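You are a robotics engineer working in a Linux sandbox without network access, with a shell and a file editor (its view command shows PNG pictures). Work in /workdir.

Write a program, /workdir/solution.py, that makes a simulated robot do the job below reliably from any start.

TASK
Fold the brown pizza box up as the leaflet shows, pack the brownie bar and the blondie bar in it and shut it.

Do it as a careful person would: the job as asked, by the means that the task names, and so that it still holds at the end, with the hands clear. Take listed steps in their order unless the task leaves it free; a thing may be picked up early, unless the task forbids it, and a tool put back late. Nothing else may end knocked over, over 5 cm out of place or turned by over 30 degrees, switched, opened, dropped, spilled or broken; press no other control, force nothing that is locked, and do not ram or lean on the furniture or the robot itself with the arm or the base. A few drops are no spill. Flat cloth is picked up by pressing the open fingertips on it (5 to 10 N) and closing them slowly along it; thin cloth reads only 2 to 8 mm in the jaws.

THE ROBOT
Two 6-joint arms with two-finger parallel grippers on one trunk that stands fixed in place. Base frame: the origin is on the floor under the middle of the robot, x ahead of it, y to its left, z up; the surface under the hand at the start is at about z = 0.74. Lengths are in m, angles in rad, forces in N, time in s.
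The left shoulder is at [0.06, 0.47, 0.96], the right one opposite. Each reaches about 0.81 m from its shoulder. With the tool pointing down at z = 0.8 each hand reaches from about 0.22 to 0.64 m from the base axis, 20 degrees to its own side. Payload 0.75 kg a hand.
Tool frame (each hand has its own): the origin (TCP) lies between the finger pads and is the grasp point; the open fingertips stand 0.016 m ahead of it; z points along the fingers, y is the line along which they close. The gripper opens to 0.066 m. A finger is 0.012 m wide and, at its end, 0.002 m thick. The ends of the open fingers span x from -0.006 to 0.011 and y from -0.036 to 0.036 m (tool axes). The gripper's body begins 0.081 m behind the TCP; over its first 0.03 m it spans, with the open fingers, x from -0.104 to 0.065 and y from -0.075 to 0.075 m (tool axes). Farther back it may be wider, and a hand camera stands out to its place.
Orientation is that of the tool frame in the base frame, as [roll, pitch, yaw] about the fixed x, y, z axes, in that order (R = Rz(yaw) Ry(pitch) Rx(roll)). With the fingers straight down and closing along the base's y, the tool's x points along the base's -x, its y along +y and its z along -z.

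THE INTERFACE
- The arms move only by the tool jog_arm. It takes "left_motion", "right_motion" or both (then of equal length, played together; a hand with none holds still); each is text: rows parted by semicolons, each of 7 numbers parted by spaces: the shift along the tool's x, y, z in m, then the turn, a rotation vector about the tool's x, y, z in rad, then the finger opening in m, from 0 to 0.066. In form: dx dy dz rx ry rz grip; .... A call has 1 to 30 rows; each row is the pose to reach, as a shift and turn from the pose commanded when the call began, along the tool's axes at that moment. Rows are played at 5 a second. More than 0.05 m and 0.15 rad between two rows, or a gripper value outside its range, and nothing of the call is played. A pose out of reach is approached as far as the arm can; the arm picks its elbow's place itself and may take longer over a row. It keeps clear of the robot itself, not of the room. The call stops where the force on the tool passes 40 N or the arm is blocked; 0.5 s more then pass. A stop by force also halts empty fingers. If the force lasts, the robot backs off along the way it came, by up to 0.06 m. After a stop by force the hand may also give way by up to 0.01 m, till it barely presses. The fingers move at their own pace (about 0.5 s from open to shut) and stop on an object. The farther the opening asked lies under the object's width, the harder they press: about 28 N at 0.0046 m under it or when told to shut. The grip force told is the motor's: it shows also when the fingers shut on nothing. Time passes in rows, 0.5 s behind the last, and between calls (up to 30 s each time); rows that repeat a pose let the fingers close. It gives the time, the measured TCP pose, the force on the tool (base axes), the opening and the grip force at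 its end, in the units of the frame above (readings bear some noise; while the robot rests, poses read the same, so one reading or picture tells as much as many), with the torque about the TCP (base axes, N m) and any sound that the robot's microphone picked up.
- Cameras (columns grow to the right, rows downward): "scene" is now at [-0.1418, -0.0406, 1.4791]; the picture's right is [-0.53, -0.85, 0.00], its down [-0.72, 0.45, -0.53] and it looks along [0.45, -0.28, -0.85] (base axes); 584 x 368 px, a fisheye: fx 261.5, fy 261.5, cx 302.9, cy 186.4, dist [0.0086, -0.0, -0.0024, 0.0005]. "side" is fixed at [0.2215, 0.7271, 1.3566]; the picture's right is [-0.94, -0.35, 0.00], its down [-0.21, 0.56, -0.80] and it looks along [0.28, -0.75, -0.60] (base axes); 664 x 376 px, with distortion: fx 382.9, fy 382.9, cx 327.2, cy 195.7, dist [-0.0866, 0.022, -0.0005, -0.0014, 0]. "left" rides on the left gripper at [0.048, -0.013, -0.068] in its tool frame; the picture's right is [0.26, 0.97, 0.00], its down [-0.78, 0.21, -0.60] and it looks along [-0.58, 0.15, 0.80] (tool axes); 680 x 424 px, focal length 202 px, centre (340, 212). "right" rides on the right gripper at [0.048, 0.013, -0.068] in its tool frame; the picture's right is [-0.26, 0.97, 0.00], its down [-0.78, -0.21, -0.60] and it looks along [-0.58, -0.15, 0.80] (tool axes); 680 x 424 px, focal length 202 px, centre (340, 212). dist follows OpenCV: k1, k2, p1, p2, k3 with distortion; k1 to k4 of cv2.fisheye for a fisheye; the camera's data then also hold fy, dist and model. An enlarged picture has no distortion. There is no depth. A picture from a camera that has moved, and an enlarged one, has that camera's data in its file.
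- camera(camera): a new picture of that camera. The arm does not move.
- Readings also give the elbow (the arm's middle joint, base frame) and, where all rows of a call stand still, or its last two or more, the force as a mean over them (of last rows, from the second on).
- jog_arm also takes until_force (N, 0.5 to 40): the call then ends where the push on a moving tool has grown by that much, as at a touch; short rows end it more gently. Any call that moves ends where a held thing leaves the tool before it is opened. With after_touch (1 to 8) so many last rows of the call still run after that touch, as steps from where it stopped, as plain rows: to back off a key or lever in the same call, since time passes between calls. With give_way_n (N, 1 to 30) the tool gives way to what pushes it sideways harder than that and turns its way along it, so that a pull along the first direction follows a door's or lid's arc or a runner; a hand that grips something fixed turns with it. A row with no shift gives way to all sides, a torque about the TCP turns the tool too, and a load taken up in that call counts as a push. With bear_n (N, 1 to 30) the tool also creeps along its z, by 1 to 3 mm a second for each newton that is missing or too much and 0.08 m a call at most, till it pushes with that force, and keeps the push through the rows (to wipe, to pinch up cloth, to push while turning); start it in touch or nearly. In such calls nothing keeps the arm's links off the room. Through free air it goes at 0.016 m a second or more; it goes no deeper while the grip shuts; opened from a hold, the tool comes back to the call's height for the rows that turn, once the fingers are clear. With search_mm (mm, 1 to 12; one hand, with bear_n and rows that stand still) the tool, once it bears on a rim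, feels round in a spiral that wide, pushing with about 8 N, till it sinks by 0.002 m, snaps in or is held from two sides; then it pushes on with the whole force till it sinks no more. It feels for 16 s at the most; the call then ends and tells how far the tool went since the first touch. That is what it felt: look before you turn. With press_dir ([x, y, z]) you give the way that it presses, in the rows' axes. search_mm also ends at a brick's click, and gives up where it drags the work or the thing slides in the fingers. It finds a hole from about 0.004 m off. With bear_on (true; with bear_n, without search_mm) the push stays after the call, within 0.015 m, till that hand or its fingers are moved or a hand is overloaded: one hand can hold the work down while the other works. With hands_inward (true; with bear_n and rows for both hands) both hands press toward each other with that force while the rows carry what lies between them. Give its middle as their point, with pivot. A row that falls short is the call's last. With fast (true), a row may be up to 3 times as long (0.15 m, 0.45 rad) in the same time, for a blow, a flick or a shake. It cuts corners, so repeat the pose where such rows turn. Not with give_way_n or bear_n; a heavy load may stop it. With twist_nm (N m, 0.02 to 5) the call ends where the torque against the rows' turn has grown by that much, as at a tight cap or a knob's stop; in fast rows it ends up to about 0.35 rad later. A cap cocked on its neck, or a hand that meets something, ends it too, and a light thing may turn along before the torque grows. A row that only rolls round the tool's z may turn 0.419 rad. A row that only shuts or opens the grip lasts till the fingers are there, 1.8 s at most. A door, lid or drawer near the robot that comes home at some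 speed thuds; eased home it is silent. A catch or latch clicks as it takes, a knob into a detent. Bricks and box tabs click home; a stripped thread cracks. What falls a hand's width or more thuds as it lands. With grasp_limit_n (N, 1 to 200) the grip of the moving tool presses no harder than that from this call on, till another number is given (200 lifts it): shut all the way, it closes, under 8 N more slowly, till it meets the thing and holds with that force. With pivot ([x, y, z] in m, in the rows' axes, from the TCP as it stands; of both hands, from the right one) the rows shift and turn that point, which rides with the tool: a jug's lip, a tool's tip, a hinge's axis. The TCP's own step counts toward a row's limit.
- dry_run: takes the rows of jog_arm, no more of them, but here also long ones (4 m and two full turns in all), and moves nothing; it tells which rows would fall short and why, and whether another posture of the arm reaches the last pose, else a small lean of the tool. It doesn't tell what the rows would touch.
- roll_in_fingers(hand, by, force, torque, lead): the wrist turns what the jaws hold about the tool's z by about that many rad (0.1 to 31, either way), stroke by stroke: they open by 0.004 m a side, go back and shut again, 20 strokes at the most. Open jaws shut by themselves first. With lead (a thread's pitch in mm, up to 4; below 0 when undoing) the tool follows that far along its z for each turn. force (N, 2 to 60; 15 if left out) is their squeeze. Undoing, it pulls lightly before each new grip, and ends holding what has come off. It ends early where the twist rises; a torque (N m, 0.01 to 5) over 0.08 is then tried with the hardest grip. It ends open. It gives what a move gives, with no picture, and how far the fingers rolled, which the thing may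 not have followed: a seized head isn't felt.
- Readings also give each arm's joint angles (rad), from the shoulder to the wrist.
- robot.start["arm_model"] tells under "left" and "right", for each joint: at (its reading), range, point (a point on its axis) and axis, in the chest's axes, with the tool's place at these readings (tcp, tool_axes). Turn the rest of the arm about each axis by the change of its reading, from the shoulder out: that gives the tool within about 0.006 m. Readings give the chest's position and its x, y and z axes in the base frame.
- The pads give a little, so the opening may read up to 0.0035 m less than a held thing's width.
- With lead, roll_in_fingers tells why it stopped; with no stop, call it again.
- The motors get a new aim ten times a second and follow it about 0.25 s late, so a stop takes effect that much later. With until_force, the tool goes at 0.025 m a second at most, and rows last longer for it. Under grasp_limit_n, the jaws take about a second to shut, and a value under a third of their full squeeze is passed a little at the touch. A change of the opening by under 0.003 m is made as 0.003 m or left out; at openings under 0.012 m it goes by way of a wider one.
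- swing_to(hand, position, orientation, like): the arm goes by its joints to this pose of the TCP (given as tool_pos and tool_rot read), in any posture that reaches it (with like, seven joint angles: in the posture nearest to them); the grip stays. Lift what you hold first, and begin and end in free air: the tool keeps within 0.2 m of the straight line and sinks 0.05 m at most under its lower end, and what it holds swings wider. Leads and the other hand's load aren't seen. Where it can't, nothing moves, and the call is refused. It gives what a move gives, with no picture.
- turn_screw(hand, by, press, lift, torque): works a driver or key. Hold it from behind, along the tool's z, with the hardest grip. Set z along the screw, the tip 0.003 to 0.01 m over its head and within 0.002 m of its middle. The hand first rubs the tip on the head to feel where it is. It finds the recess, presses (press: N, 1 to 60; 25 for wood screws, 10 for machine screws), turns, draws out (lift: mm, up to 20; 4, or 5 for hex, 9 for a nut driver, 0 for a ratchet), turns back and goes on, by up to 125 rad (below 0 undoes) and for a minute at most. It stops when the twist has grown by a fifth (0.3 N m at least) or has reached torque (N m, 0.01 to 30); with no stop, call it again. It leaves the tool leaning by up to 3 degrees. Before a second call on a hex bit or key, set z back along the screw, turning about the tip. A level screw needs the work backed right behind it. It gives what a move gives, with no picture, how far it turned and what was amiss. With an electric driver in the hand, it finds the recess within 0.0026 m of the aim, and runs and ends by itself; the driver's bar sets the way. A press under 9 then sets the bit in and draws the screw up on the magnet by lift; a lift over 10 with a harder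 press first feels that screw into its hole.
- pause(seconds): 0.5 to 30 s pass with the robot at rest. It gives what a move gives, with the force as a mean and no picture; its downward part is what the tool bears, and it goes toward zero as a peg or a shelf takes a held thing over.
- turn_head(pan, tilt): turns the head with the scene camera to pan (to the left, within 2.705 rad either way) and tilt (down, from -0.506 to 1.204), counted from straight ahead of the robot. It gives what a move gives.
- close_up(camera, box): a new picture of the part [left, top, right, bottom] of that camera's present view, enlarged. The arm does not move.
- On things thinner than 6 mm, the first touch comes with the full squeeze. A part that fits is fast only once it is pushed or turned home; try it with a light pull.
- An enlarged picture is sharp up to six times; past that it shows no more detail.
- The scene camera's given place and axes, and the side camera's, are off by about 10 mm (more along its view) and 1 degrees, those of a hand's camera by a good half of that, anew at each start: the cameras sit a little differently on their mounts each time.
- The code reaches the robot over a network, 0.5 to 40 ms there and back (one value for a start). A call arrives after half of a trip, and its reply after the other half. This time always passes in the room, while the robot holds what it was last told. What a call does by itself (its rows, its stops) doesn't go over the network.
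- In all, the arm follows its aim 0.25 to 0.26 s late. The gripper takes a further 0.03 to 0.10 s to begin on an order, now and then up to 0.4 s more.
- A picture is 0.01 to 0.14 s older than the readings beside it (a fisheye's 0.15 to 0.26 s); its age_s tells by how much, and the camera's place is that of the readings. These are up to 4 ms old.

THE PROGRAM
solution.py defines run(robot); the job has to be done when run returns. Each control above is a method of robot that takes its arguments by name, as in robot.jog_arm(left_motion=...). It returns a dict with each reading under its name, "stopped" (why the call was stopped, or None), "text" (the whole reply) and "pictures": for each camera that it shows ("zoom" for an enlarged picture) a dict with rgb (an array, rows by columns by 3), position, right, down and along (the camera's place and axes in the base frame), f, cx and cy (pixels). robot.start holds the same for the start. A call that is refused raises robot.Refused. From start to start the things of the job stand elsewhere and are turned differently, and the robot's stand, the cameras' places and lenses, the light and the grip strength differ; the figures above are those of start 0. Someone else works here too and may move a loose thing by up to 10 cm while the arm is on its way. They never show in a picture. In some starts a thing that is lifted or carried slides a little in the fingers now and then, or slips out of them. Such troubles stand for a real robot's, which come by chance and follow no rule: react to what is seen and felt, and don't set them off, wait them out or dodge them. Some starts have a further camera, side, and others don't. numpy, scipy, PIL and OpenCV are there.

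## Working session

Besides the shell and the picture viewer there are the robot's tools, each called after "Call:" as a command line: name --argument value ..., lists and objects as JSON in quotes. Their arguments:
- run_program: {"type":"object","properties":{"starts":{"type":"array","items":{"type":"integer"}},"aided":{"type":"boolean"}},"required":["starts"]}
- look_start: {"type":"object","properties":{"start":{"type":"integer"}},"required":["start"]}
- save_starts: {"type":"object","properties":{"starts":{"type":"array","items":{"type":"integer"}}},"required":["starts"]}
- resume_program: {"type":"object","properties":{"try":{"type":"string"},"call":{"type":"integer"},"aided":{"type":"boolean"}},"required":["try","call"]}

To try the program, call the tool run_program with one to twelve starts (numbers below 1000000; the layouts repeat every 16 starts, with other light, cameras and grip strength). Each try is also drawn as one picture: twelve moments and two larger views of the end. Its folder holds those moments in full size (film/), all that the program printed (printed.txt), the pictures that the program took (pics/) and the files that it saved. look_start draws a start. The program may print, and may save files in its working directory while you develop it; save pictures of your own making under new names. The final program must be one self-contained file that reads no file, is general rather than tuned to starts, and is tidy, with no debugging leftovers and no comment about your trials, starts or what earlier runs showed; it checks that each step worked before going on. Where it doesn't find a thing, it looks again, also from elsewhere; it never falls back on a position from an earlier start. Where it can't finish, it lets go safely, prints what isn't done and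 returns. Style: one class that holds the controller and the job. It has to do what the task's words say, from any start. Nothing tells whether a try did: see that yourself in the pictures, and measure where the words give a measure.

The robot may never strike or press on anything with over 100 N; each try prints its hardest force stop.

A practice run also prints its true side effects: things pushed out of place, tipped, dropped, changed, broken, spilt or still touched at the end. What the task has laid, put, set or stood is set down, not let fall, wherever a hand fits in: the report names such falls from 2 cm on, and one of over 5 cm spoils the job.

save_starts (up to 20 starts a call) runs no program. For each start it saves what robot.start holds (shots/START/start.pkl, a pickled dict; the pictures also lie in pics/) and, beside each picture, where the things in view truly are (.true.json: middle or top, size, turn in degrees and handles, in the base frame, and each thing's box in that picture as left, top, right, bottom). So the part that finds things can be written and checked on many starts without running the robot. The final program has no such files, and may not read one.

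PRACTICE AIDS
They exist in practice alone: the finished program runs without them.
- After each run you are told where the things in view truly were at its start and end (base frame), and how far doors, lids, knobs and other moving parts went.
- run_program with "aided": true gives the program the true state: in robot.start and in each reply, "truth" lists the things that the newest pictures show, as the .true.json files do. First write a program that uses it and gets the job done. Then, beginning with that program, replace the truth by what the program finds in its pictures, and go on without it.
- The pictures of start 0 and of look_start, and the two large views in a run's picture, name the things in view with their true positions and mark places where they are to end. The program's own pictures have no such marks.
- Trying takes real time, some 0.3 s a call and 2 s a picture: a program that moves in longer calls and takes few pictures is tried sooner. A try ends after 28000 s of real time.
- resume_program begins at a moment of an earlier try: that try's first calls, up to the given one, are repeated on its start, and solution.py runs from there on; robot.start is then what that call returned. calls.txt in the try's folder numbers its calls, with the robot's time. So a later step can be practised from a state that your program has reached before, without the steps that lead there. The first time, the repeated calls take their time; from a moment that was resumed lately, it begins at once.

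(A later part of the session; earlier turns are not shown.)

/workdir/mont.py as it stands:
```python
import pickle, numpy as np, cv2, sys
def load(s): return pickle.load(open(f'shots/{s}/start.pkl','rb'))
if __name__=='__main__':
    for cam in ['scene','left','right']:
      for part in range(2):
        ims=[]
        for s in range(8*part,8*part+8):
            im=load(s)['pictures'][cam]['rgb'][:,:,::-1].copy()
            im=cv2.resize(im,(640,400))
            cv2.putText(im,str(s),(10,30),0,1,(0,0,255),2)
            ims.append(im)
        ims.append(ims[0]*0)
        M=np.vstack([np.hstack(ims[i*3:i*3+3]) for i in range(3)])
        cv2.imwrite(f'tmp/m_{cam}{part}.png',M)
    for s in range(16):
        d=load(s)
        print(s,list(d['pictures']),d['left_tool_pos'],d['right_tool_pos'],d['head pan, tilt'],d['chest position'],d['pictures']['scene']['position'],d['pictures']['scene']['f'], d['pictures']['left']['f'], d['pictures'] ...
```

Call:
run_program --starts '[0]' --aided true

```text
start 0: the program ran to its end; ended at 0 s after 6 calls; force stops 0; side effects: none; picture: runs/002_start0/film.png
truly, at the start (base frame, m): brown pizza box middle [0.379, -0.023, 0.741], turned 23.0 degrees; brownie bar middle [0.297, -0.291, 0.75], turned 17.0 degrees; brown pizza box inside top [0.379, -0.022, 0.742], turned 23.0 degrees; blondie bar middle [0.534, -0.29, 0.75], turned 3.0 degrees; brown pizza box back wall middle [0.331, 0.088, 0.741], turned to -0.0 degrees (shut 90.0, open 0.0); brown pizza box left side middle [0.272, -0.069, 0.741], turned to 0.0 degrees (shut 90.0, open 0.0); brown pizza box left back ear middle [0.225, 0.041, 0.741], turned to 0.0 degrees (shut 90.0, open 0.0); brown pizza box right side middle [0.487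, 0.023, 0.741], turned to 0.0 degrees (shut 90.0, open 0.0); brown pizza box right back ear middle [0.439, 0.133, 0.741], turned to 0.0 degrees (shut 90.0, open 0.0); brown pizza box front wall middle [0.427, -0.134, 0.741], turned to -0.0 degrees (shut 90.0, open 0.0); brown pizza box lid middle [0.285, 0.195, 0.741], turned to 0.0 degrees (shut 90.0, open 0.0); brown pizza box wall top middle [0.438, -0.16, 0.741], turned to -0.0 degrees (shut 90.0, open 0.0); brown pizza box left front ear middle [0.32, -0.181, 0.741], turned to -0.0 degrees (shut 90.0, open 0.0); brown pizza box right front ear middle [0.534, -0.088, 0.741], turned to -0.0 degrees (shut 90.0, open 0.0); brown pizza box left lid wing middle [0.184, 0.156, 0.741], turned to 0.0 degrees (shut 90.0, open 0.0); brown pizza box inner wall middle [0.449, -0.186, 0.741], turned to -0.0 degrees (shut 90.0, open 0.0)
truly, at the end (base frame, m): brown pizza box middle [0.379, -0.023, 0.741], turned 23.0 degrees; brownie bar middle [0.297, -0.291, 0.75], turned 17.0 degrees; brown pizza box inside top [0.379, -0.022, 0.742], turned 23.0 degrees; blondie bar middle [0.534, -0.29, 0.75], turned 3.0 degrees; brown pizza box back wall middle [0.331, 0.088, 0.741], turned to -0.0 degrees (shut 90.0, open 0.0); brown pizza box left side middle [0.272, -0.069, 0.741], turned to 0.0 degrees (shut 90.0, open 0.0); brown pizza box left back ear middle [0.225, 0.041, 0.741], turned to 0.0 degrees (shut 90.0, open 0.0); brown pizza box right side middle [0.487, 0.023, 0.741], turned to 0.0 degrees (shut 90.0, open 0.0); brown pizza box right back ear middle [0.439, 0.133, 0.741], turned to 0.0 degrees (shut 90.0, open 0.0); brown pizza box front wall middle [0.427, -0.134, 0.741], turned to -0.0 degrees (shut 90.0,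 open 0.0); brown pizza box lid middle [0.285, 0.195, 0.741], turned to 0.0 degrees (shut 90.0, open 0.0); brown pizza box wall top middle [0.438, -0.16, 0.741], turned to -0.0 degrees (shut 90.0, open 0.0); brown pizza box left front ear middle [0.32, -0.181, 0.741], turned to -0.0 degrees (shut 90.0, open 0.0); brown pizza box right front ear middle [0.534, -0.088, 0.741], turned to -0.0 degrees (shut 90.0, open 0.0); brown pizza box left lid wing middle [0.184, 0.156, 0.741], turned to 0.0 degrees (shut 90.0, open 0.0); brown pizza box inner wall middle [0.449, -0.186, 0.741], turned to -0.0 degrees (shut 90.0, open 0.0)
truly, parts that move: brown pizza box back wall turns from 90 (shut) to 0 (open) degrees: -0 at the start, -0 to -0 on the way, -0 at the end; brown pizza box left side turns from 90 (shut) to 0 (open) degrees: 0 at the start, 0 to 0 on the way, 0 at the end; brown pizza box left back ear turns from 90 (shut) to 0 (open) degrees: 0 at the start, 0 to 0 on the way, 0 at the end; brown pizza box right side turns from 90 (shut) to 0 (open) degrees: 0 at the start, 0 to 0 on the way, 0 at the end; brown pizza box right back ear turns from 90 (shut) to 0 (open) degrees: 0 at the start, 0 to 0 on the way, 0 at the end; brown pizza box front wall turns from 90 (shut) to 0 (open) degrees: -0 at the start, -0 to -0 on the way, -0 at the end; brown pizza box lid turns from 90 (shut) to 0 (open) degrees: 0 at the start, 0 to 0 on the way, 0 at the end; brown pizza box wall top turns from 90 (shut) to 0 (open) degrees: -0 at the start, -0 to -0 on the way, -0 at the end
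, {'name': 'brown pizza box back wall', 'centre': [0.331, 0.088, 0.741], 'moves': 'turns', 'axis': [0.92, 0.4, 0.0], 'pivot': [0.342, 0.064, 0.741], 'now': -0.0, 'shut_open': [90.0, 0.0]}, {'name': 'brown pizza box left side', 'centre': [0.272, -0.069, 0.741], 'moves': 'turns', 'axis': [-0.4, 0.92, 0.0], 'pivot': [0.296, -0.059, 0.741], 'now': 0.0, 'shut_open': [90.0, 0.0]}, {'name': 'brown pizza box left back ear', 'centre': [0.225, 0.041, 0.741], 'handles': [[0.226, 0.065, 0.741]], 'moves': 'turns', 'axis': [0.92, 0.4, 0.0], 'pivot': [0.235, 0.015, 0.741], 'now': 0.0, 'shut_open': [90.0, 0.0]}, {'name': 'brown pizza box right side', 'centre': [0.487, 0.023, 0.741], 'moves': 'turns', 'axis': [0.4, -0.92, 0.0], 'pivot': [0.463, 0.013, 0.741], 'now': 0.0, 'shut_open': [90.0, 0.0]}, {'name': 'brown pizza box right back ear', 'centre': [0.439, 0.133, 0.741], 'handles': [[0.427, 0.151, 0.741]], 'moves': 'turns', 'axis': [0.92, 0.4, 0.0], 'pivot': [0.451, 0.108, 0.741], 'now': 0.0, 'shut_open': [90.0, 0.0]}, {'name': 'brown pizza box front wall', 'centre': [0.427, -0.134, 0.741], 'moves': 'turns', 'axis': [-0.92, -0.4, 0.0], 'pivot': [0.417, -0.11, 0.741], 'now': -0.0, 'shut_open': [90.0, 0.0]}, {'name': 'brown pizza box lid', 'centre': [0.285, 0.195, 0.741], 'moves': 'turns', 'axis': [0.92, 0.4, 0.0], 'pivot': [0.321, 0.112, 0.741], 'now': 0.0, 'shut_open': [90.0, 0.0]}, {'name': 'brown pizza box wall top', 'centre': [0.438, -0.16, 0.741], 'moves': 'turns', 'axis': [-0.92, -0.4, 0.0], 'pivot': [0.437, -0.158, 0.741], 'now': -0.0, 'shut_open': [90.0, 0.0]}, {'name': 'brown pizza box left front ear', 'centre': [0.32, -0.181, 0.741], 'handles': [[0.339, -0.197, 0.741]], 'moves': 'turns', 'axis': [-0.92, -0.4, 0.0], 'pivot': [0.308, -0.154, 0.741], 'now': -0.0, 'shut_open': [90.0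, 0.0]}, {'name': 'brown pizza box right front ear', 'centre': [0.534, -0.088, 0.741], 'handles': [[0.54, -0.111, 0.741]], 'moves': 'turns', 'axis': [-0.92, -0.4, 0.0], 'pivot': [0.524, -0.061, 0.741], 'now': -0.0, 'shut_open': [90.0, 0.0]}, {'name': 'brown pizza box left lid wing', 'centre': [0.184, 0.156, 0.741], 'handles': [[0.164, 0.161, 0.741]], 'moves': 'turns', 'axis': [-0.4, 0.92, 0.0], 'pivot': [0.205, 0.161, 0.741], 'now': 0.0, 'shut_open': [90.0, 0.0]}, {'name': 'brown pizza box inner wall', 'centre': [0.449, -0.186, 0.741], 'handles': [[0.456, -0.202, 0.741]], 'moves': 'turns', 'axis': [-0.92, -0.4, 0.0], 'pivot': [0.439, -0.162, 0.741], 'now': -0.0, 'shut_open': [90.0, 0.0]}]
```

```bash
cd /workdir; ls -R runs/002_start0; cat runs/002_start0/printed.txt | cut -c1-1500; cat runs/002_start0/calls.txt
```

```text
runs/002_start0:
calls.txt
film
film.png
pics
printed.txt
solution.py

runs/002_start0/film:
00_0s.png
01_0s.png
02_0s.png
03_0s.png
04_0s.png
05_0s.png
06_0s.png
07_0s.png
08_0s.png
09_0s.png
10_0s.png
11_0s.png

runs/002_start0/pics:
000_left.json
000_left.png
000_right.json
000_right.png
000_scene.json
000_scene.png
000_side.json
000_side.png
001_zoom.json
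001_zoom.png
002_zoom.json
002_zoom.png
003_zoom.json
003_zoom.png
004_zoom.json
004_zoom.png
005_zoom.json
005_zoom.png
006_zoom.json
006_zoom.png
1.83 times; it has an f, cx and cy of its own
{'position': array([0.3053, 0.0093, 1.0531]), 'right': array([-0.2501,  0.9679,  0.0259]), 'down': array([0.7858, 0.1872, 0.5894]), 'along': array([ 0.5656,  0.1678, -0.8074]), 'f': 654.7, 'cx': 518.1, 'cy': 8.0, 'age_s': 0.039, 'rgb': (424, 680, 3)}
['Refused', 'start']
[{'name': 'brown pizza box', 'centre': [0.379, -0.023, 0.741], 'size': [0.182, 0.189, 0.002], 'yaw': 23.0, 'tilt': 0, 'foot_top_z': [0.74, 0.742]}, {'name': 'brownie bar', 'centre': [0.297, -0.291, 0.75], 'size': [0.121, 0.051, 0.02], 'yaw': 17.0, 'tilt': 0, 'foot_top_z': [0.74, 0.76]}, {'name': 'brown pizza box inside', 'top': [0.379, -0.022, 0.742], 'size': [0.156, 0.156], 'yaw': 23.0}, {'name': 'blondie bar', 'centre': [0.534, -0.29, 0.75], 'size': [0.121, 0.051, 0.02], 'yaw': 3.0, 'tilt': 0, 'foot_top_z': [0.74, 0.76]}, {'name': 'brown pizza box back wall', 'centre': [0.331, 0.088, 0.741], 'moves': 'turns', 'axis': [0.92, 0.4, 0.0], 'pivot': [0.342, 0.064, 0.741], 'now': -0.0, 'shut_open': [90.0, 0.0]}, {'name': 'brown pizza box left side', 'centre': [0.272, -0.069, 0.741], 'moves': 'turns', 'axis': [-0.4, 0.92, 0.0], 'pivot': [0.296, -0.059, 0.741], 'now': 0.0, 'shut_open': [90.0, 0.0]}, {'name': 'brown pizza box left back ear', 'centre': [0.225, 0.041, 0.741], 'handles': [[0.226, 0.065, 0.741]], 'moves': 'turns', 'axis': [0.92, 0.4, 0.0], 'pivot': [0.235, 0.015, 0.741], 'now': 0.0, 'shut_open': [90.0, 0.0]}, {'name': 'brown pizza box right side', 'centre': [0.487, 0.023, 0.741], 'moves': 'turns', 'axis': [0.4, -0.92, 0.0], 'pivot': [0.463, 0.013, 0.741], 'now': 0.0, 'shut_open': [90.0, 0.0]}, {'name': 'brown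 pizza box right back ear', 'centre': [0.439, 0.133, 0.741], 'handles': [[0.427, 0.151, 0.741]], 'moves': 'turns', 'axis': [0.92, 0.4, 0.0], 'pivot': [0.451, 0.108, 
1 0.1 s close_up
2 0.1 s close_up
3 0.1 s close_up
4 0.1 s close_up
5 0.2 s close_up
6 0.2 s close_up
```

```bash
cd /workdir; python3 -c "
import cv2,numpy as np
p='runs/002_start0/pics/'
a=cv2.imread(p+'001_zoom.png');print(a.shape)
cv2.imwrite('tmp/a.png',cv2.resize(a,None,fx=3,fy=3,interpolation=cv2.INTER_CUBIC))
ims=[cv2.resize(cv2.imread(p+f'00{i}_zoom.png')[::-1,::-1],(900,620)) for i in (3,4,5,6)]
cv2.imwrite('tmp/b.png',np.vstack([np.hstack(ims[:2]),np.hstack(ims[2:])]))
"
```

```text
(377, 664, 3)
```

View /workdir/tmp/a.png

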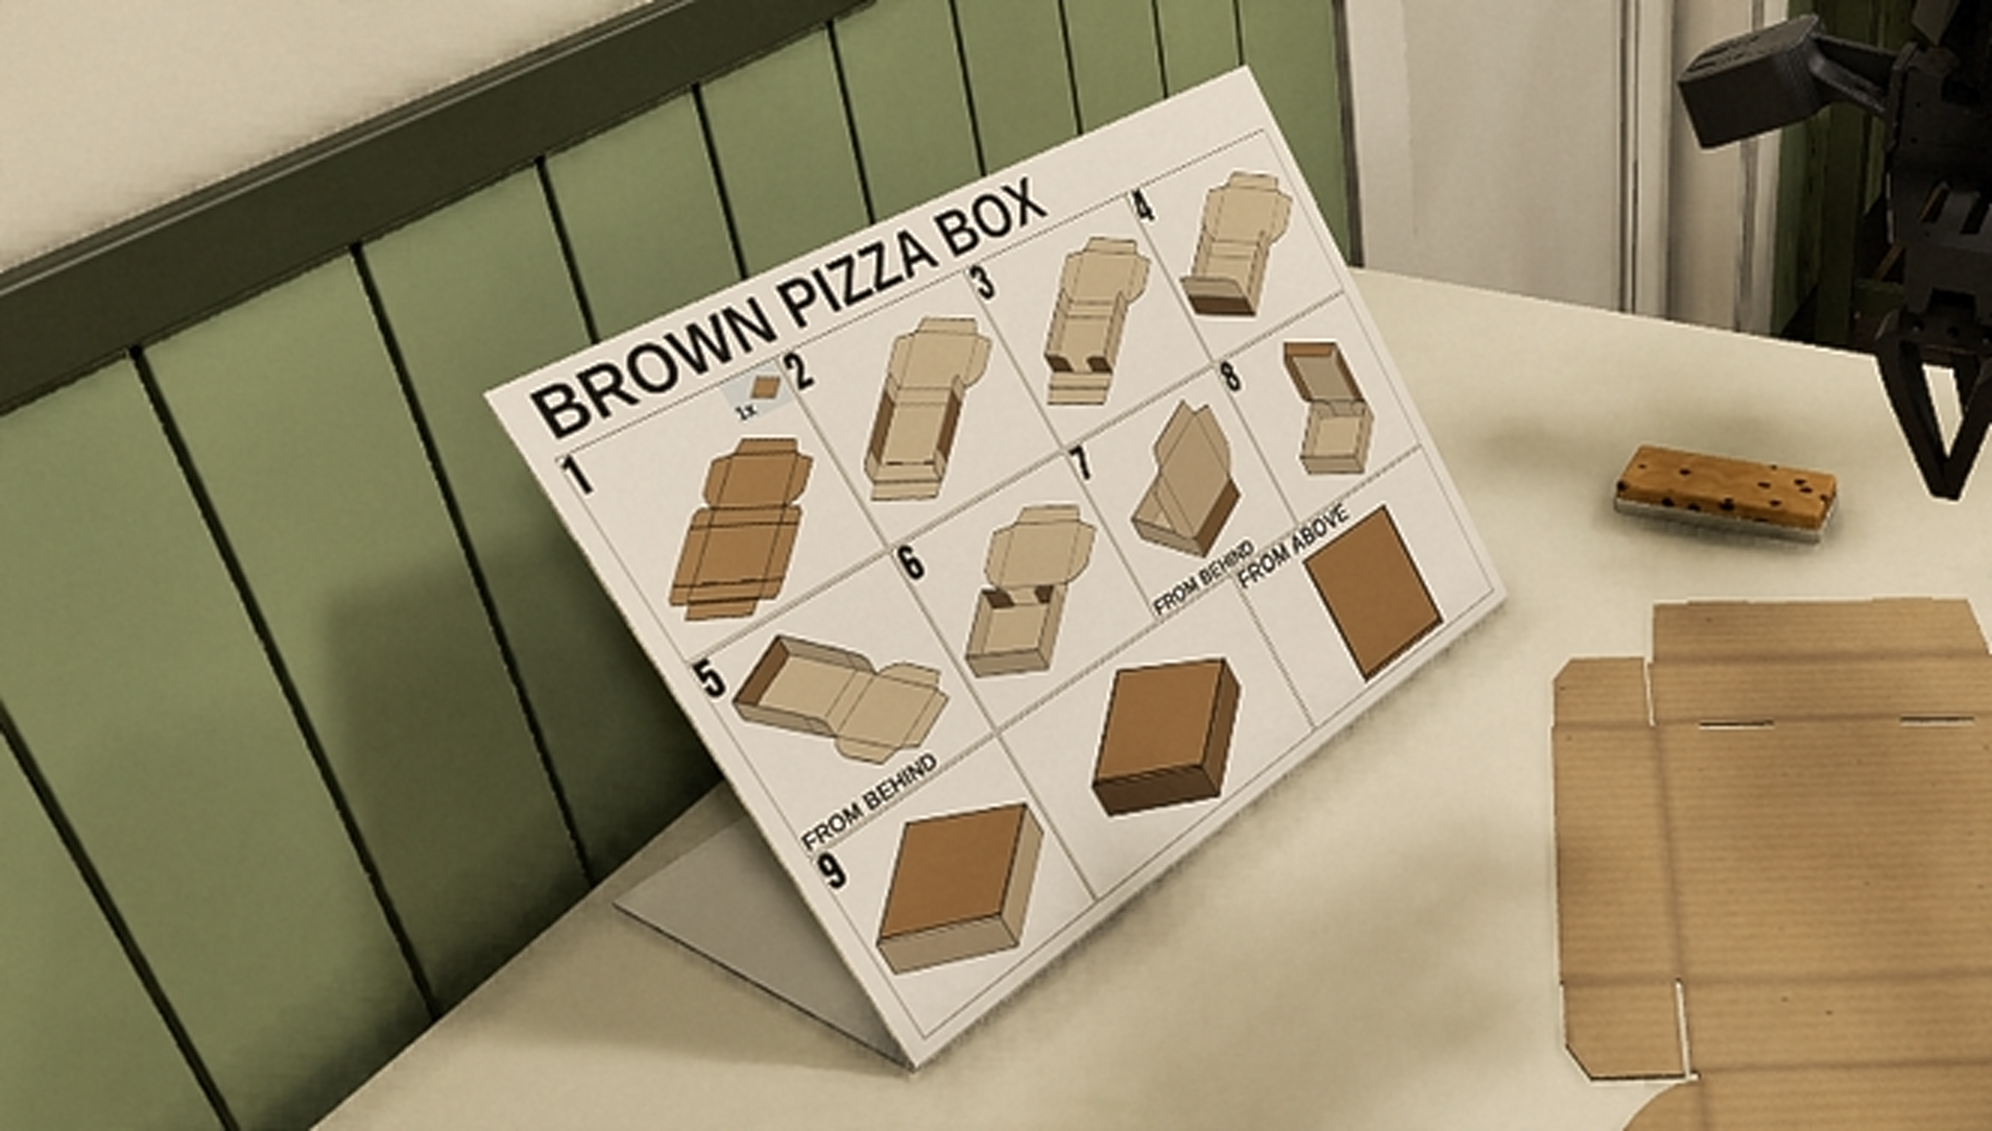

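View /workdir/tmp/b.png

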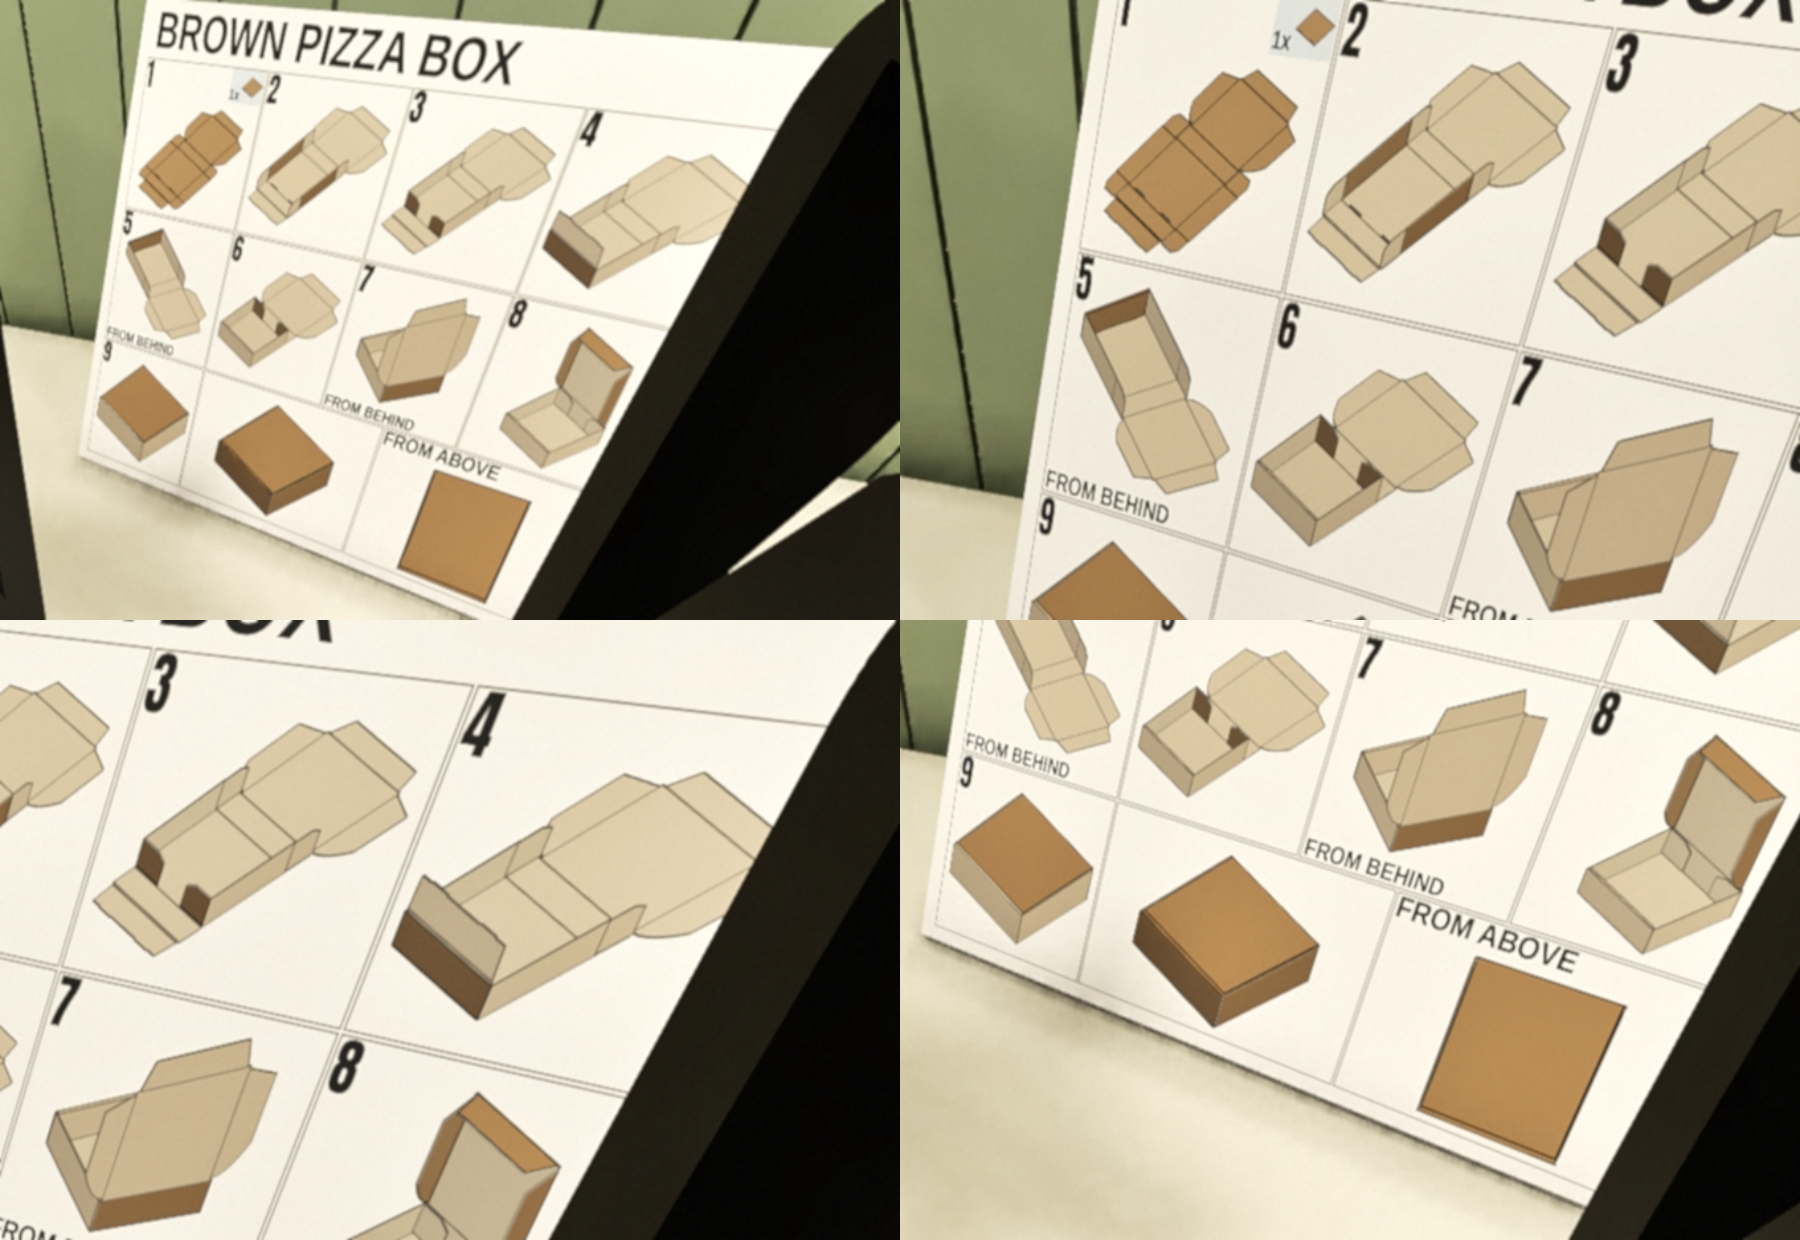

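View /workdir/runs/002_start0/film.png

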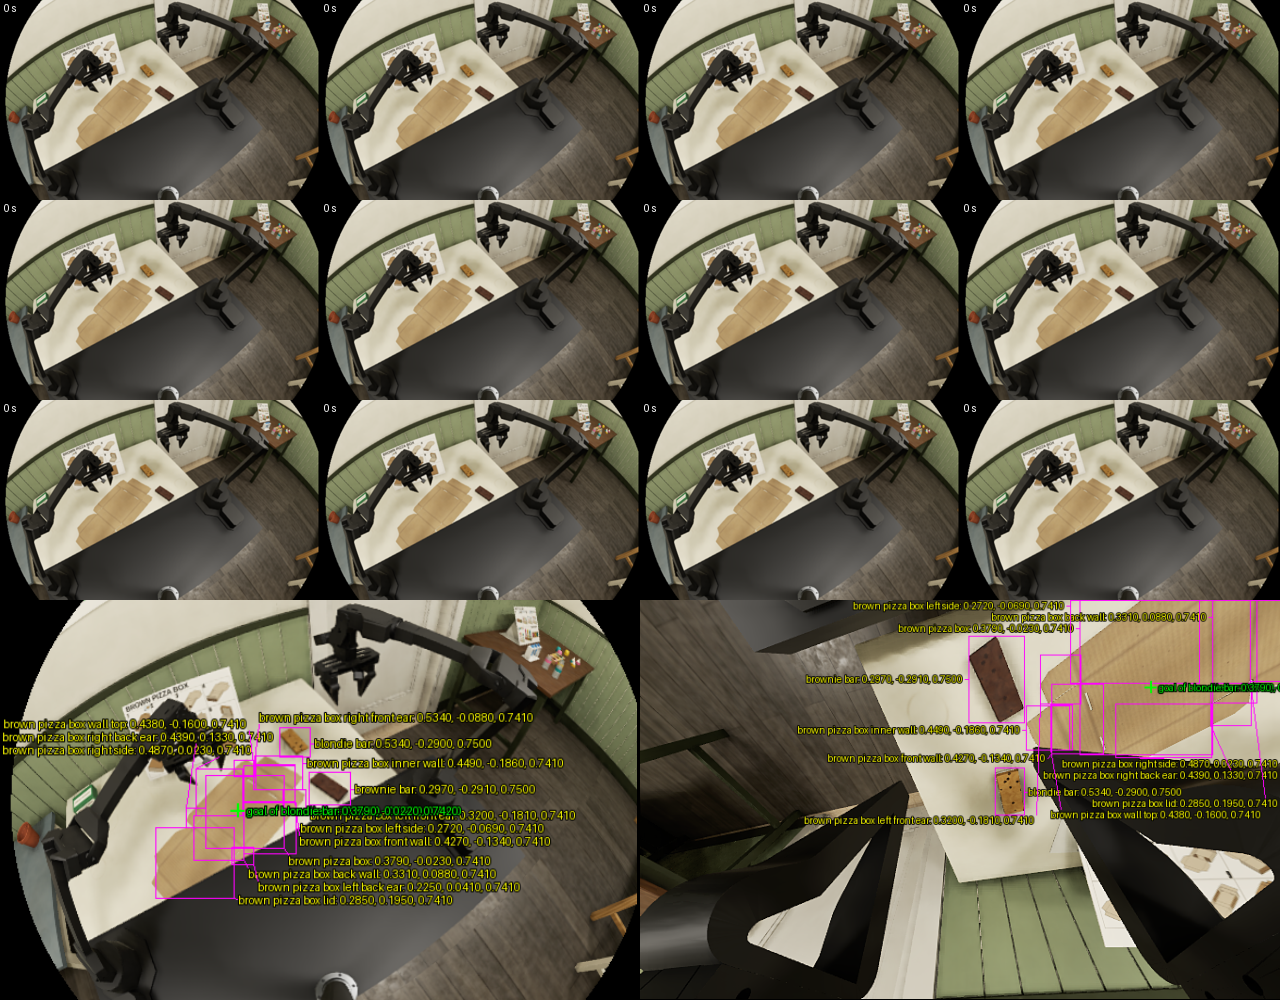

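```bash
cd /workdir; cat > geo.py <<'E'
import json,glob,numpy as np
from collections import defaultdict
def truth(s):
    T={}
    for f in glob.glob(f'/workdir/shots/{s}/pics/*.true.json'):
        for t in json.load(open(f))['things']: T[t['name'].replace('brown pizza box ','')]=t
    return T
def frame(T):
    c=np.array(T['brown pizza box']['centre']); l=np.array(T['lid']['centre']); i=np.array(T['inner wall']['centre'])
    v=(l-i); v[2]=0; v/=np.linalg.norm(v); u=np.array([v[1],-v[0],0])
    return c,np.array([u,v,[0,0,1]]).T
if __name__=='__main__':
  A=defaultdict(list)
  for s in range(16):
    T=truth(s); c,R=frame(T)
    for n,t in T.items():
        if 'moves' in t:
            A[n].append(np.r_[(np.array(t['centre'])-c)@R,(np.array(t['pivot'])-c)@R,np.array(t['axis'])@R/1000,((np.array(t['handles'][0])-c)@R if 'handles' in t else [0,0,0]),np.array(t['shut_open'])/1000])
  np.set_printoptions(precision=1,suppress=True,linewidth=200)
  for n,a in A.items(): print(f'{n:18s}',len(a),np.mean(a,0)*1000, np.std(a,0).max()*1000)
E
python3 geo.py
python3 - <<'E'
import pickle,numpy as np,cv2,sys
sys.path.insert(0,'/workdir')
from geo import *
from mont import load
def proj(c,P):
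    d=P-c['position']; x=d@c['right']; y=d@c['down']; z=d@c['along']
    a,b=x/z,y/z
    if c.get('model')=='fisheye':
        r=np.hypot(a,b); th=np.arctan(r); k=c['dist']; td=th*(1+k[0]*th**2+k[1]*th**4+k[2]*th**6+k[3]*th**8); a,b=a*td/r,b*td/r
    elif 'dist' in c:
        k1,k2,p1,p2,k3=c['dist']; r2=a*a+b*b; s=1+k1*r2+k2*r2**2+k3*r2**3
        a,b=a*s+2*p1*a*b+p2*(r2+2*a*a), b*s+p1*(r2+2*b*b)+2*p2*a*b
    return c['f']*a+c['cx'],c.get('fy',c['f'])*b+c['cy']
ims=[]
for s,cam in [(15,'left'),(15,'side'),(8,'side'),(12,'scene')]:
    d=load(s); c,R=frame(truth(s))
    v,u=np.meshgrid(np.arange(0.42,-0.25,-0.0007),np.arange(0.17,-0.17,-0.0007))
    P=c+u[...,None]*R[:,0]+v[...,None]*R[:,1]
    X,Y=proj(d['pictures'][cam],P)
    ims.append(cv2.remap(d['pictures'][cam]['rgb'][:,:,::-1],X.astype('f'),Y.astype('f'),cv2.INTER_CUBIC))
cv2.imwrite('/workdir/tmp/a.png',np.vstack([np.hstack(ims[:2]),np.hstack(ims[2:])]))
E
```

```text
back wall          16 [ -0.  120.8   0.    0.1  94.7   0.    1.    0.    0.    0.    0.    0.   90.    0. ] 0.5026801831096624
left side          16 [-117.1    0.1    0.   -90.9    0.     0.    -0.     1.     0.     0.     0.     0.    90.     0. ] 0.4818340688400971
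left back ear      15 [-116.8  120.1    0.  -117.6   92.1    0.     1.     0.     0.  -106.   141.2    0.    90.     0. ] 0.45748329873441296
right side         16 [117.1  -0.    0.   91.    0.1   0.    0.   -1.    0.    0.    0.    0.   90.    0. ] 0.4684600187243498
right back ear     16 [116.7 120.    0.  117.6  92.2   0.    1.    0.    0.  112.3 141.3   0.   90.    0. ] 0.47309032410033924
front wall         16 [   0.  -120.7    0.    -0.1  -94.5    0.    -1.    -0.     0.     0.     0.     0.    90.     0. ] 0.41005229250306735
lid                16 [  0.  237.7   0.    0.  146.7   0.    1.    0.    0.    0.    0.    0.   90.    0. ] 0.5095695322111532
wall top           16 [  -0.1 -149.2    0.    -0.1 -146.6    0.    -1.    -0.     0.     0.     0.     0.    90.     0. ] 0.367110460389974
left front ear     16 [-116.6 -121.6    0.  -117.5  -92.1    0.    -1.    -0.     0.  -106.2 -144.2    0.    90.     0. ] 0.43048828174176074
right front ear    15 [ 116.6 -121.4    0.   117.5  -92.2    0.    -1.    -0.     0.   112.6 -144.2    0.    90.     0. ] 0.46168206548672863
left lid wing      12 [-108.4  241.7    0.   -87.6  238.     0.    -0.     1.     0.  -124.7  253.9    0.    90.     0. ] 0.5578462088573009
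inner wall         16 [   0.  -177.1    0.     0.  -151.3    0.    -1.    -0.     0.    -0.  -194.6    0.    90.     0. ] 0.45790352378550647
right lid wing     5 [108.6 241.6   0.   87.5 238.1   0.   -0.   -1.    0.  124.5 254.    0.   90.    0. ] 0.4219381997415413
```

View /workdir/tmp/a.png

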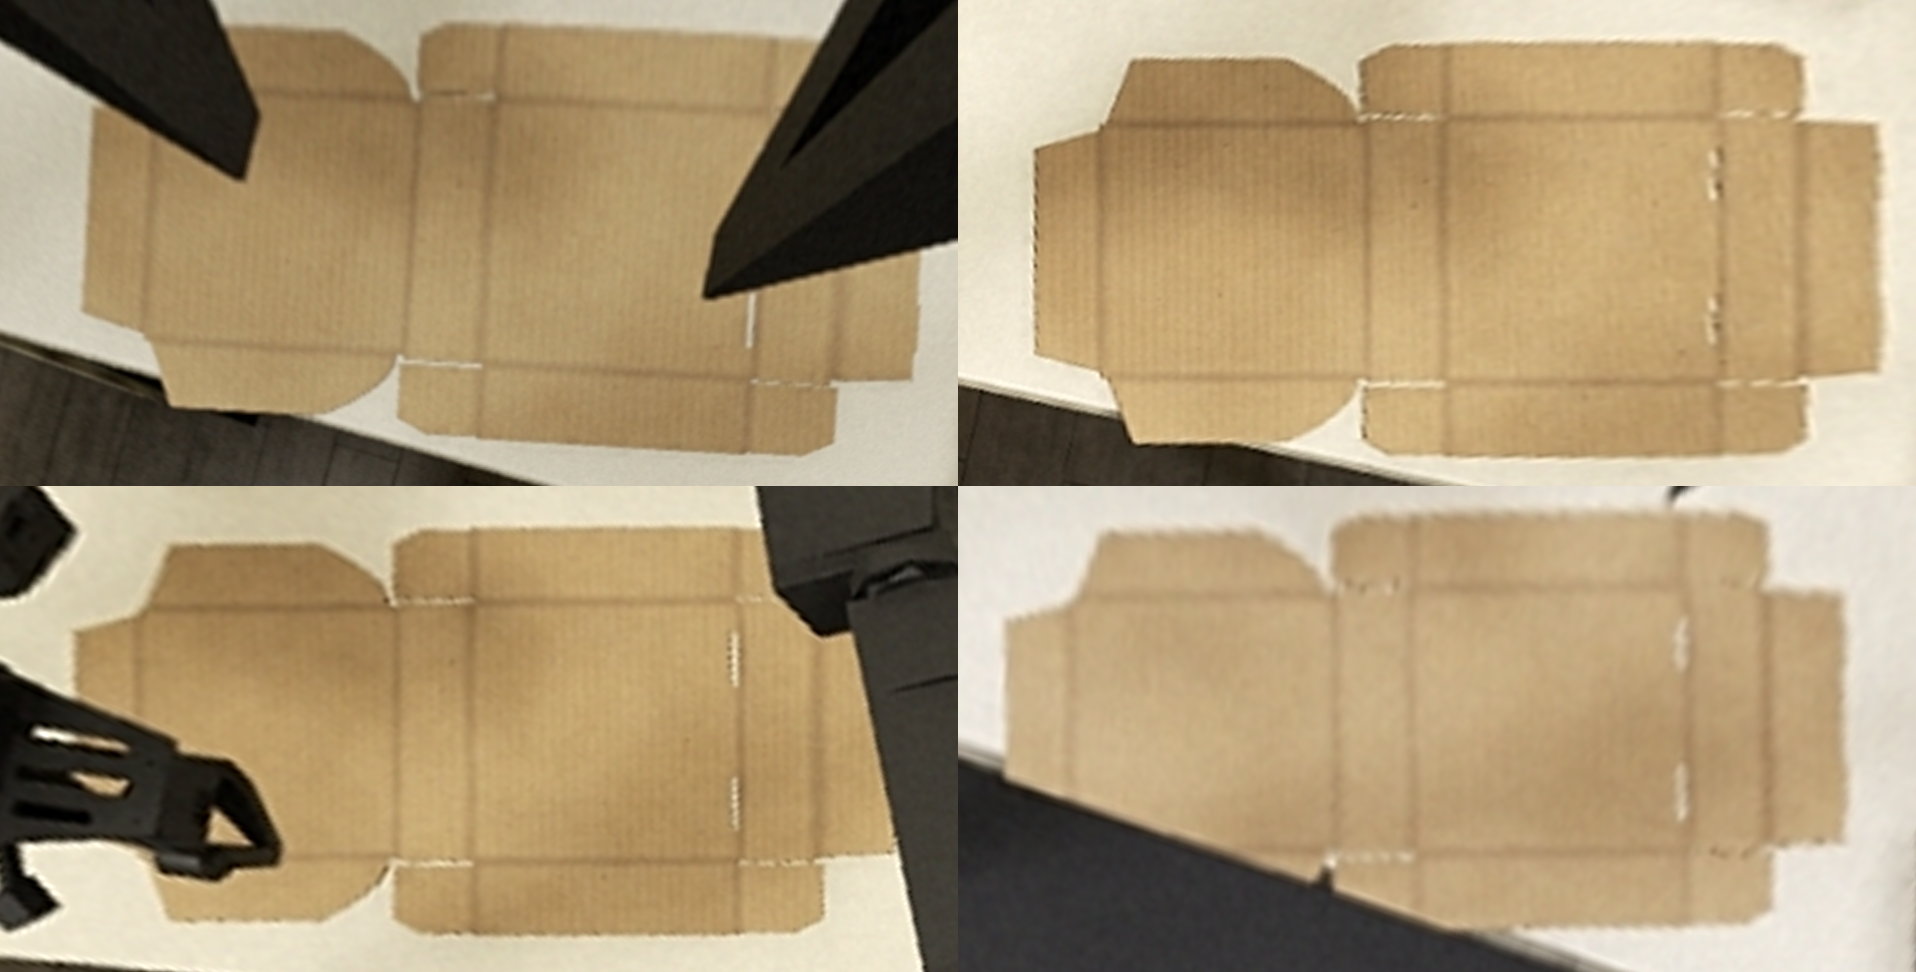

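```bash
cd /workdir
cat > lib0.py <<'E'
import numpy as np, pickle, time
from scipy.spatial.transform import Rotation as Rot
np.set_printoptions(precision=4,suppress=True,linewidth=200)
def rv(v): return Rot.from_rotvec(v).as_matrix()
def lg(R): return Rot.from_matrix(R).as_rotvec()
def unit(v): v=np.asarray(v,float); return v/np.linalg.norm(v)
DOWN=np.diag([-1.,1,-1])
class Dev:
    def __init__(s,robot):
        s.r=robot; s.last=robot.start; s.log=[]
        s.cmd={h:s.pose(h) for h in('left','right')}
        s.grip={h:s.last[h+'_grip_width'] for h in('left','right')}
        s.truth={}
        s.take(robot.start)
    def pose(s,h): return np.array(s.last[h+'_tool_pos']),Rot.from_euler('xyz',s.last[h+'_tool_rot']).as_matrix()
    def take(s,r):
        if 'left_tool_pos' in r: s.last=r
        for t in r.get('truth') or []: s.truth[t['name'].replace('brown pizza box ','')]=t
        return r
    def jog(s,paths,**kw):
        a={}
        for h,path in paths.items():
            p0,R0=s.cmd[h]
            a[h+'_motion']='; '.join(' '.join(f'{x:.5f}' for x in (*(R0.T@(p-p0)),*lg(R0.T@R),g)) for p,R,g in path)
        r=s.take(s.r.jog_arm(**a,**kw))
        for h,path in paths.items():
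            s.cmd[h]=path[-1][:2]; s.grip[h]=path[-1][2]
            if r['stopped']: s.cmd[h]=s.pose(h)
        return r
    def line(s,h,p=None,R=None,g=None,step=.03,n=None):
        p0,R0=s.cmd[h]; p=p0 if p is None else np.array(p,float); R=R0 if R is None else R; g=s.grip[h] if g is None else g
        w=lg(R0.T@R); n=n or max(1,int(np.ceil(max(np.linalg.norm(p-p0)/step,np.linalg.norm(w)/.14))))
        return [(p0+(p-p0)*t,R0@rv(w*t),g) for t in np.arange(1,n+1)/n]
    def go(s,h,p=None,R=None,g=None,step=.03,n=None,**kw):
        path=s.line(h,p,R,g,step,n)
        for i in range(0,len(path),30): r=s.jog({h:path[i:i+30]},**kw)
        return r
    def show(s,h,tag=''):
        p,R=s.pose(h); c,C=s.cmd[h]
        print(tag,h,'p',p,'err',np.round((p-c)*1000,1),np.round(np.degrees(lg(R@C.T)),1),'F',s.last[h+'_force'],'g',s.last[h+'_grip_width'],s.last['stopped'],flush=True)
E
cat > solution.py <<'E'
import sys,os
sys.path.insert(0,'/workdir')
print(os.getcwd(),os.listdir('.'))
E
cat lib0.py >> solution.py
cat >> solution.py <<'E'
def run(robot):
    d=Dev(robot)
    t=time.time()
    r=d.go('left',[.3,.3,.95],DOWN); print(r['text'],list(r),list(r.get('pictures',{})),time.time()-t); d.show('left')
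    r=d.go('right',[.36,-.1,.85],DOWN); d.show('right'); print(time.time()-t)
    r=robot.pause(seconds=1); d.take(r); d.show('right');print(r['text'],time.time()-t)
    robot.turn_head(pan=0,tilt=.9)
    for c in('scene','side','right','left'): robot.camera(camera=c); print(time.time()-t)
    for i in range(3):
        d.go('right',d.cmd['right'][0]+[0,.002,0]); d.show('right','+2y')
    for i in range(4):
        d.go('right',d.cmd['right'][0]+[0,-.002,0]); d.show('right','-2y')
    for i in range(3):
        d.go('right',d.cmd['right'][0]+[0,0,.002]); d.show('right','+2z')
    for i in range(4):
        d.go('right',d.cmd['right'][0]+[0,0,-.002]); d.show('right','-2z')
    d.go('right',[.36,-.1,.79],g=0); d.show('right')
    for z in np.arange(.78,.735,-.004):
        d.go('right',[.36,-.1,z]); d.show('right',f'{z:.3f}')
    robot.close_up(camera='side',box=[320,100,440,220])
    robot.camera(camera='right')
    d.go('right',[.36,-.1,.79]); d.show('right')
    r=d.go('right',[.36,-.1,.74],step=.005,until_force=3); d.show('right'); print(r['text'])
    d.go('right',[.36,-.1,.79]); d.show('right')
    print(time.time()-t)
E
```

```text
(no output)
```

Call:
run_program --starts '[0]' --aided true

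```text
start 0: the program ran to its end; ended at 33 s after 40 calls; force stops 0; side effects: none; picture: runs/003_start0/film.png
truly, at the start (base frame, m): brown pizza box middle [0.379, -0.023, 0.741], turned 23.0 degrees; brownie bar middle [0.297, -0.291, 0.75], turned 17.0 degrees; brown pizza box inside top [0.379, -0.022, 0.742], turned 23.0 degrees; blondie bar middle [0.534, -0.29, 0.75], turned 3.0 degrees; brown pizza box back wall middle [0.331, 0.088, 0.741], turned to -0.0 degrees (shut 90.0, open 0.0); brown pizza box left side middle [0.272, -0.069, 0.741], turned to 0.0 degrees (shut 90.0, open 0.0); brown pizza box left back ear middle [0.225, 0.041, 0.741], turned to 0.0 degrees (shut 90.0, open 0.0); brown pizza box right side middle [0.487, 0.023, 0.741], turned to 0.0 degrees (shut 90.0, open 0.0); brown pizza box right back ear middle [0.439, 0.133, 0.741], turned to 0.0 degrees (shut 90.0, open 0.0); brown pizza box front wall middle [0.427, -0.134, 0.741], turned to -0.0 degrees (shut 90.0, open 0.0); brown pizza box lid middle [0.285, 0.195, 0.741], turned to 0.0 degrees (shut 90.0, open 0.0); brown pizza box wall top middle [0.438, -0.16, 0.741], turned to -0.0 degrees (shut 90.0, open 0.0); brown pizza box left front ear middle [0.32, -0.181, 0.741], turned to -0.0 degrees (shut 90.0, open 0.0); brown pizza box right front ear middle [0.534, -0.088, 0.741], turned to -0.0 degrees (shut 90.0, open 0.0); brown pizza box left lid wing middle [0.184, 0.156, 0.741], turned to 0.0 degrees (shut 90.0, open 0.0); brown pizza box inner wall middle [0.449, -0.186, 0.741], turned to -0.0 degrees (shut 90.0, open 0.0)
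truly, at the end (base frame, m): brown pizza box middle [0.381, -0.021, 0.741], turned 23.0 degrees; brownie bar middle [0.297, -0.291, 0.75], turned 17.0 degrees; brown pizza box inside top [0.38, -0.02, 0.742], turned 23.0 degrees; blondie bar middle [0.534, -0.29, 0.75], turned 3.0 degrees; brown pizza box front wall middle [0.428, -0.132, 0.741], turned to 0.0 degrees (shut 90.0, open 0.0); brown pizza box left front ear middle [0.321, -0.179, 0.741], turned to 0.0 degrees (shut 90.0, open 0.0); brown pizza box left side middle [0.273, -0.068, 0.741], turned to 0.0 degrees (shut 90.0, open 0.0); brown pizza box wall top middle [0.44, -0.158, 0.741], turned to -0.0 degrees (shut 90.0, open 0.0); brown pizza box inner wall middle [0.451, -0.184, 0.741], turned to -0.0 degrees (shut 90.0, open 0.0); brown pizza box right front ear middle [0.536, -0.087, 0.741], turned to 0.0 degrees (shut 90.0, open 0.0); brown pizza box right side middle [0.488, 0.025, 0.741], turned to 0.0 degrees (shut 90.0, open 0.0); brown pizza box back wall middle [0.333, 0.09, 0.741], turned to 0.0 degrees (shut 90.0, open 0.0); brown pizza box left back ear middle [0.226, 0.043, 0.741], turned to 0.0 degrees (shut 90.0, open 0.0); brown pizza box lid flap middle [0.242, 0.301, 0.741], turned to -0.0 degrees (shut 90.0, open 0.0); brown pizza box right lid wing middle [0.385, 0.243, 0.741], turned to -0.0 degrees (shut 90.0, open 0.0); brown pizza box lid middle [0.287, 0.197, 0.741], turned to -0.0 degrees (shut 90.0, open 0.0)
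truly, parts that move: brown pizza box back wall turns from 90 (shut) to 0 (open) degrees: -0 at the start, -0 to -0 on the way, 0 at the end; brown pizza box left side turns from 90 (shut) to 0 (open) degrees: 0 at the start, 0 to 0 on the way, 0 at the end; brown pizza box left back ear turns from 90 (shut) to 0 (open) degrees: 0 at the start, 0 to 0 on the way, 0 at the end; brown pizza box right side turns from 90 (shut) to 0 (open) degrees: 0 at the start, 0 to 0 on the way, 0 at the end; brown pizza box right back ear turns from 90 (shut) to 0 (open) degrees: 0 at the start, 0 to 0 on the way, 0 at the end; brown pizza box front wall turns from 90 (shut) to 0 (open) degrees: -0 at the start, -0 to -0 on the way, 0 at the end; brown pizza box lid turns from 90 (shut) to 0 (open) degrees: 0 at the start, 0 to 0 on the way, -0 at the end; brown pizza box wall top turns from 90 (shut) to 0 (open) degrees: -0 at the start, -0 to -0 on the way, -0 at the end
e
0.772 right p [ 0.3632 -0.0987  0.7743] err [3.2 1.3 2.3] [-0.2 -0.4  0.1] F [-0.4, 0.0, 1.3] g 0.0 None
0.768 right p [ 0.3631 -0.0988  0.7704] err [3.1 1.2 2.4] [-0.2 -0.4  0.1] F [-0.9, -0.4, 0.9] g 0.0 None
0.764 right p [ 0.3635 -0.0986  0.7675] err [3.5 1.4 3.5] [-0.1 -0.5  0.1] F [0.6, 1.1, 1.9] g 0.0 None
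0.760 right p [ 0.3633 -0.0986  0.7633] err [3.3 1.4 3.3] [-0.1 -0.5  0.1] F [0.7, 0.9, 1.2] g 0.0 None
0.756 right p [ 0.3625 -0.0994  0.7585] err [2.5 0.6 2.5] [-0.4 -0.3  0.1] F [-1.0, -1.2, 0.8] g 0.0 None
0.752 right p [ 0.3628 -0.0991  0.7581] err [2.8 0.9 6.1] [-0.3 -0.4  0.1] F [-2.2, -1.9, 8.2] g 0.0 None
0.748 right p [ 0.363  -0.0989  0.758 ] err [ 3.   1.1 10. ] [-0.2 -0.4  0.1] F [-5.2, -5.6, 14.8] g 0.0 None
0.744 right p [ 0.3632 -0.099   0.758 ] err [ 3.2  1.  14. ] [-0.2 -0.4  0.1] F [-7.2, -8.2, 20.6] g 0.0 None
0.740 right p [ 0.3634 -0.0985  0.7579] err [ 3.4  1.5 17.9] [-0.1 -0.5  0.1] F [-8.8, -9.8, 24.1] g 0.0 None
0.736 right p [ 0.365 -0.097  0.758] err [ 5.  3. 22.] [ 0.4 -0.9  0.1] F [-8.9, -9.6, 28.6] g 0.0 None
 right p [ 0.3602 -0.103   0.7805] err [ 0.2 -3.  -9.5] [-1.1  0.3  0.1] F [3.6, 3.9, -2.5] g 0.0 None
 right p [ 0.3629 -0.0995  0.7582] err [0. 0. 0.] [0. 0. 0.] F [2.2, 4.0, 2.6] g 0.0 stopped in row 10 (right hand): the force on the tool changed by as much as was asked; the commanded pose now lies on the row's line, as far along as the tool got
clock: 32.0
left_tool_pos: [0.2985, 0.2992, 0.9516]
left_tool_rot: [-3.133, 0.0, -3.138]
left_force: [1.2, -0.8, 0.2]
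left_torque: [0.07, 0.08, -0.01]
left_grip_width: 0.066
left_grip_force: 0.1
left_joint angles: [0.616, -0.147, 0.0, 2.108, 0.009, 1.175, 0.616]
left_elbow: [0.072, 0.4611, 1.2651]
right_tool_pos: [0.3629, -0.0995, 0.7582]
right_tool_rot: [-3.138, 0.007, -3.14]
right_force: [2.2, 4.0, 2.6]
right_torque: [-0.02, 0.06, 0.0]
right_grip_width: 0.0
right_grip_force: 22.0
right_joint angles: [0.888, 0.726, 0.0, 1.517, -0.009, 0.897, 0.892]
right_elbow: [0.214, -0.2809, 1.145]
right joints allow a turn about the tool's z of: [2.094, -3.84]
chest position: [-0.0001, 0.0, 0.96]
chest axes: [[1.0, 0.0, 0.0001], [0.0, 1.0, 0.0], [-0.0001, 0.0, 1.0]]
head pan, tilt: [-0.002, 0.901]
stopped in row 10 (right hand): the force on the tool changed by as much as was asked; the commanded pose now lies on the row's line, as far along as the tool got
 right p [ 0.3596 -0.1042  0.7829] err [-0.4 -4.2 -7.1] [-1.   0.8 -0. ] F [1.9, 4.4, -3.3] g 0.0 None
53.720449686050415
```

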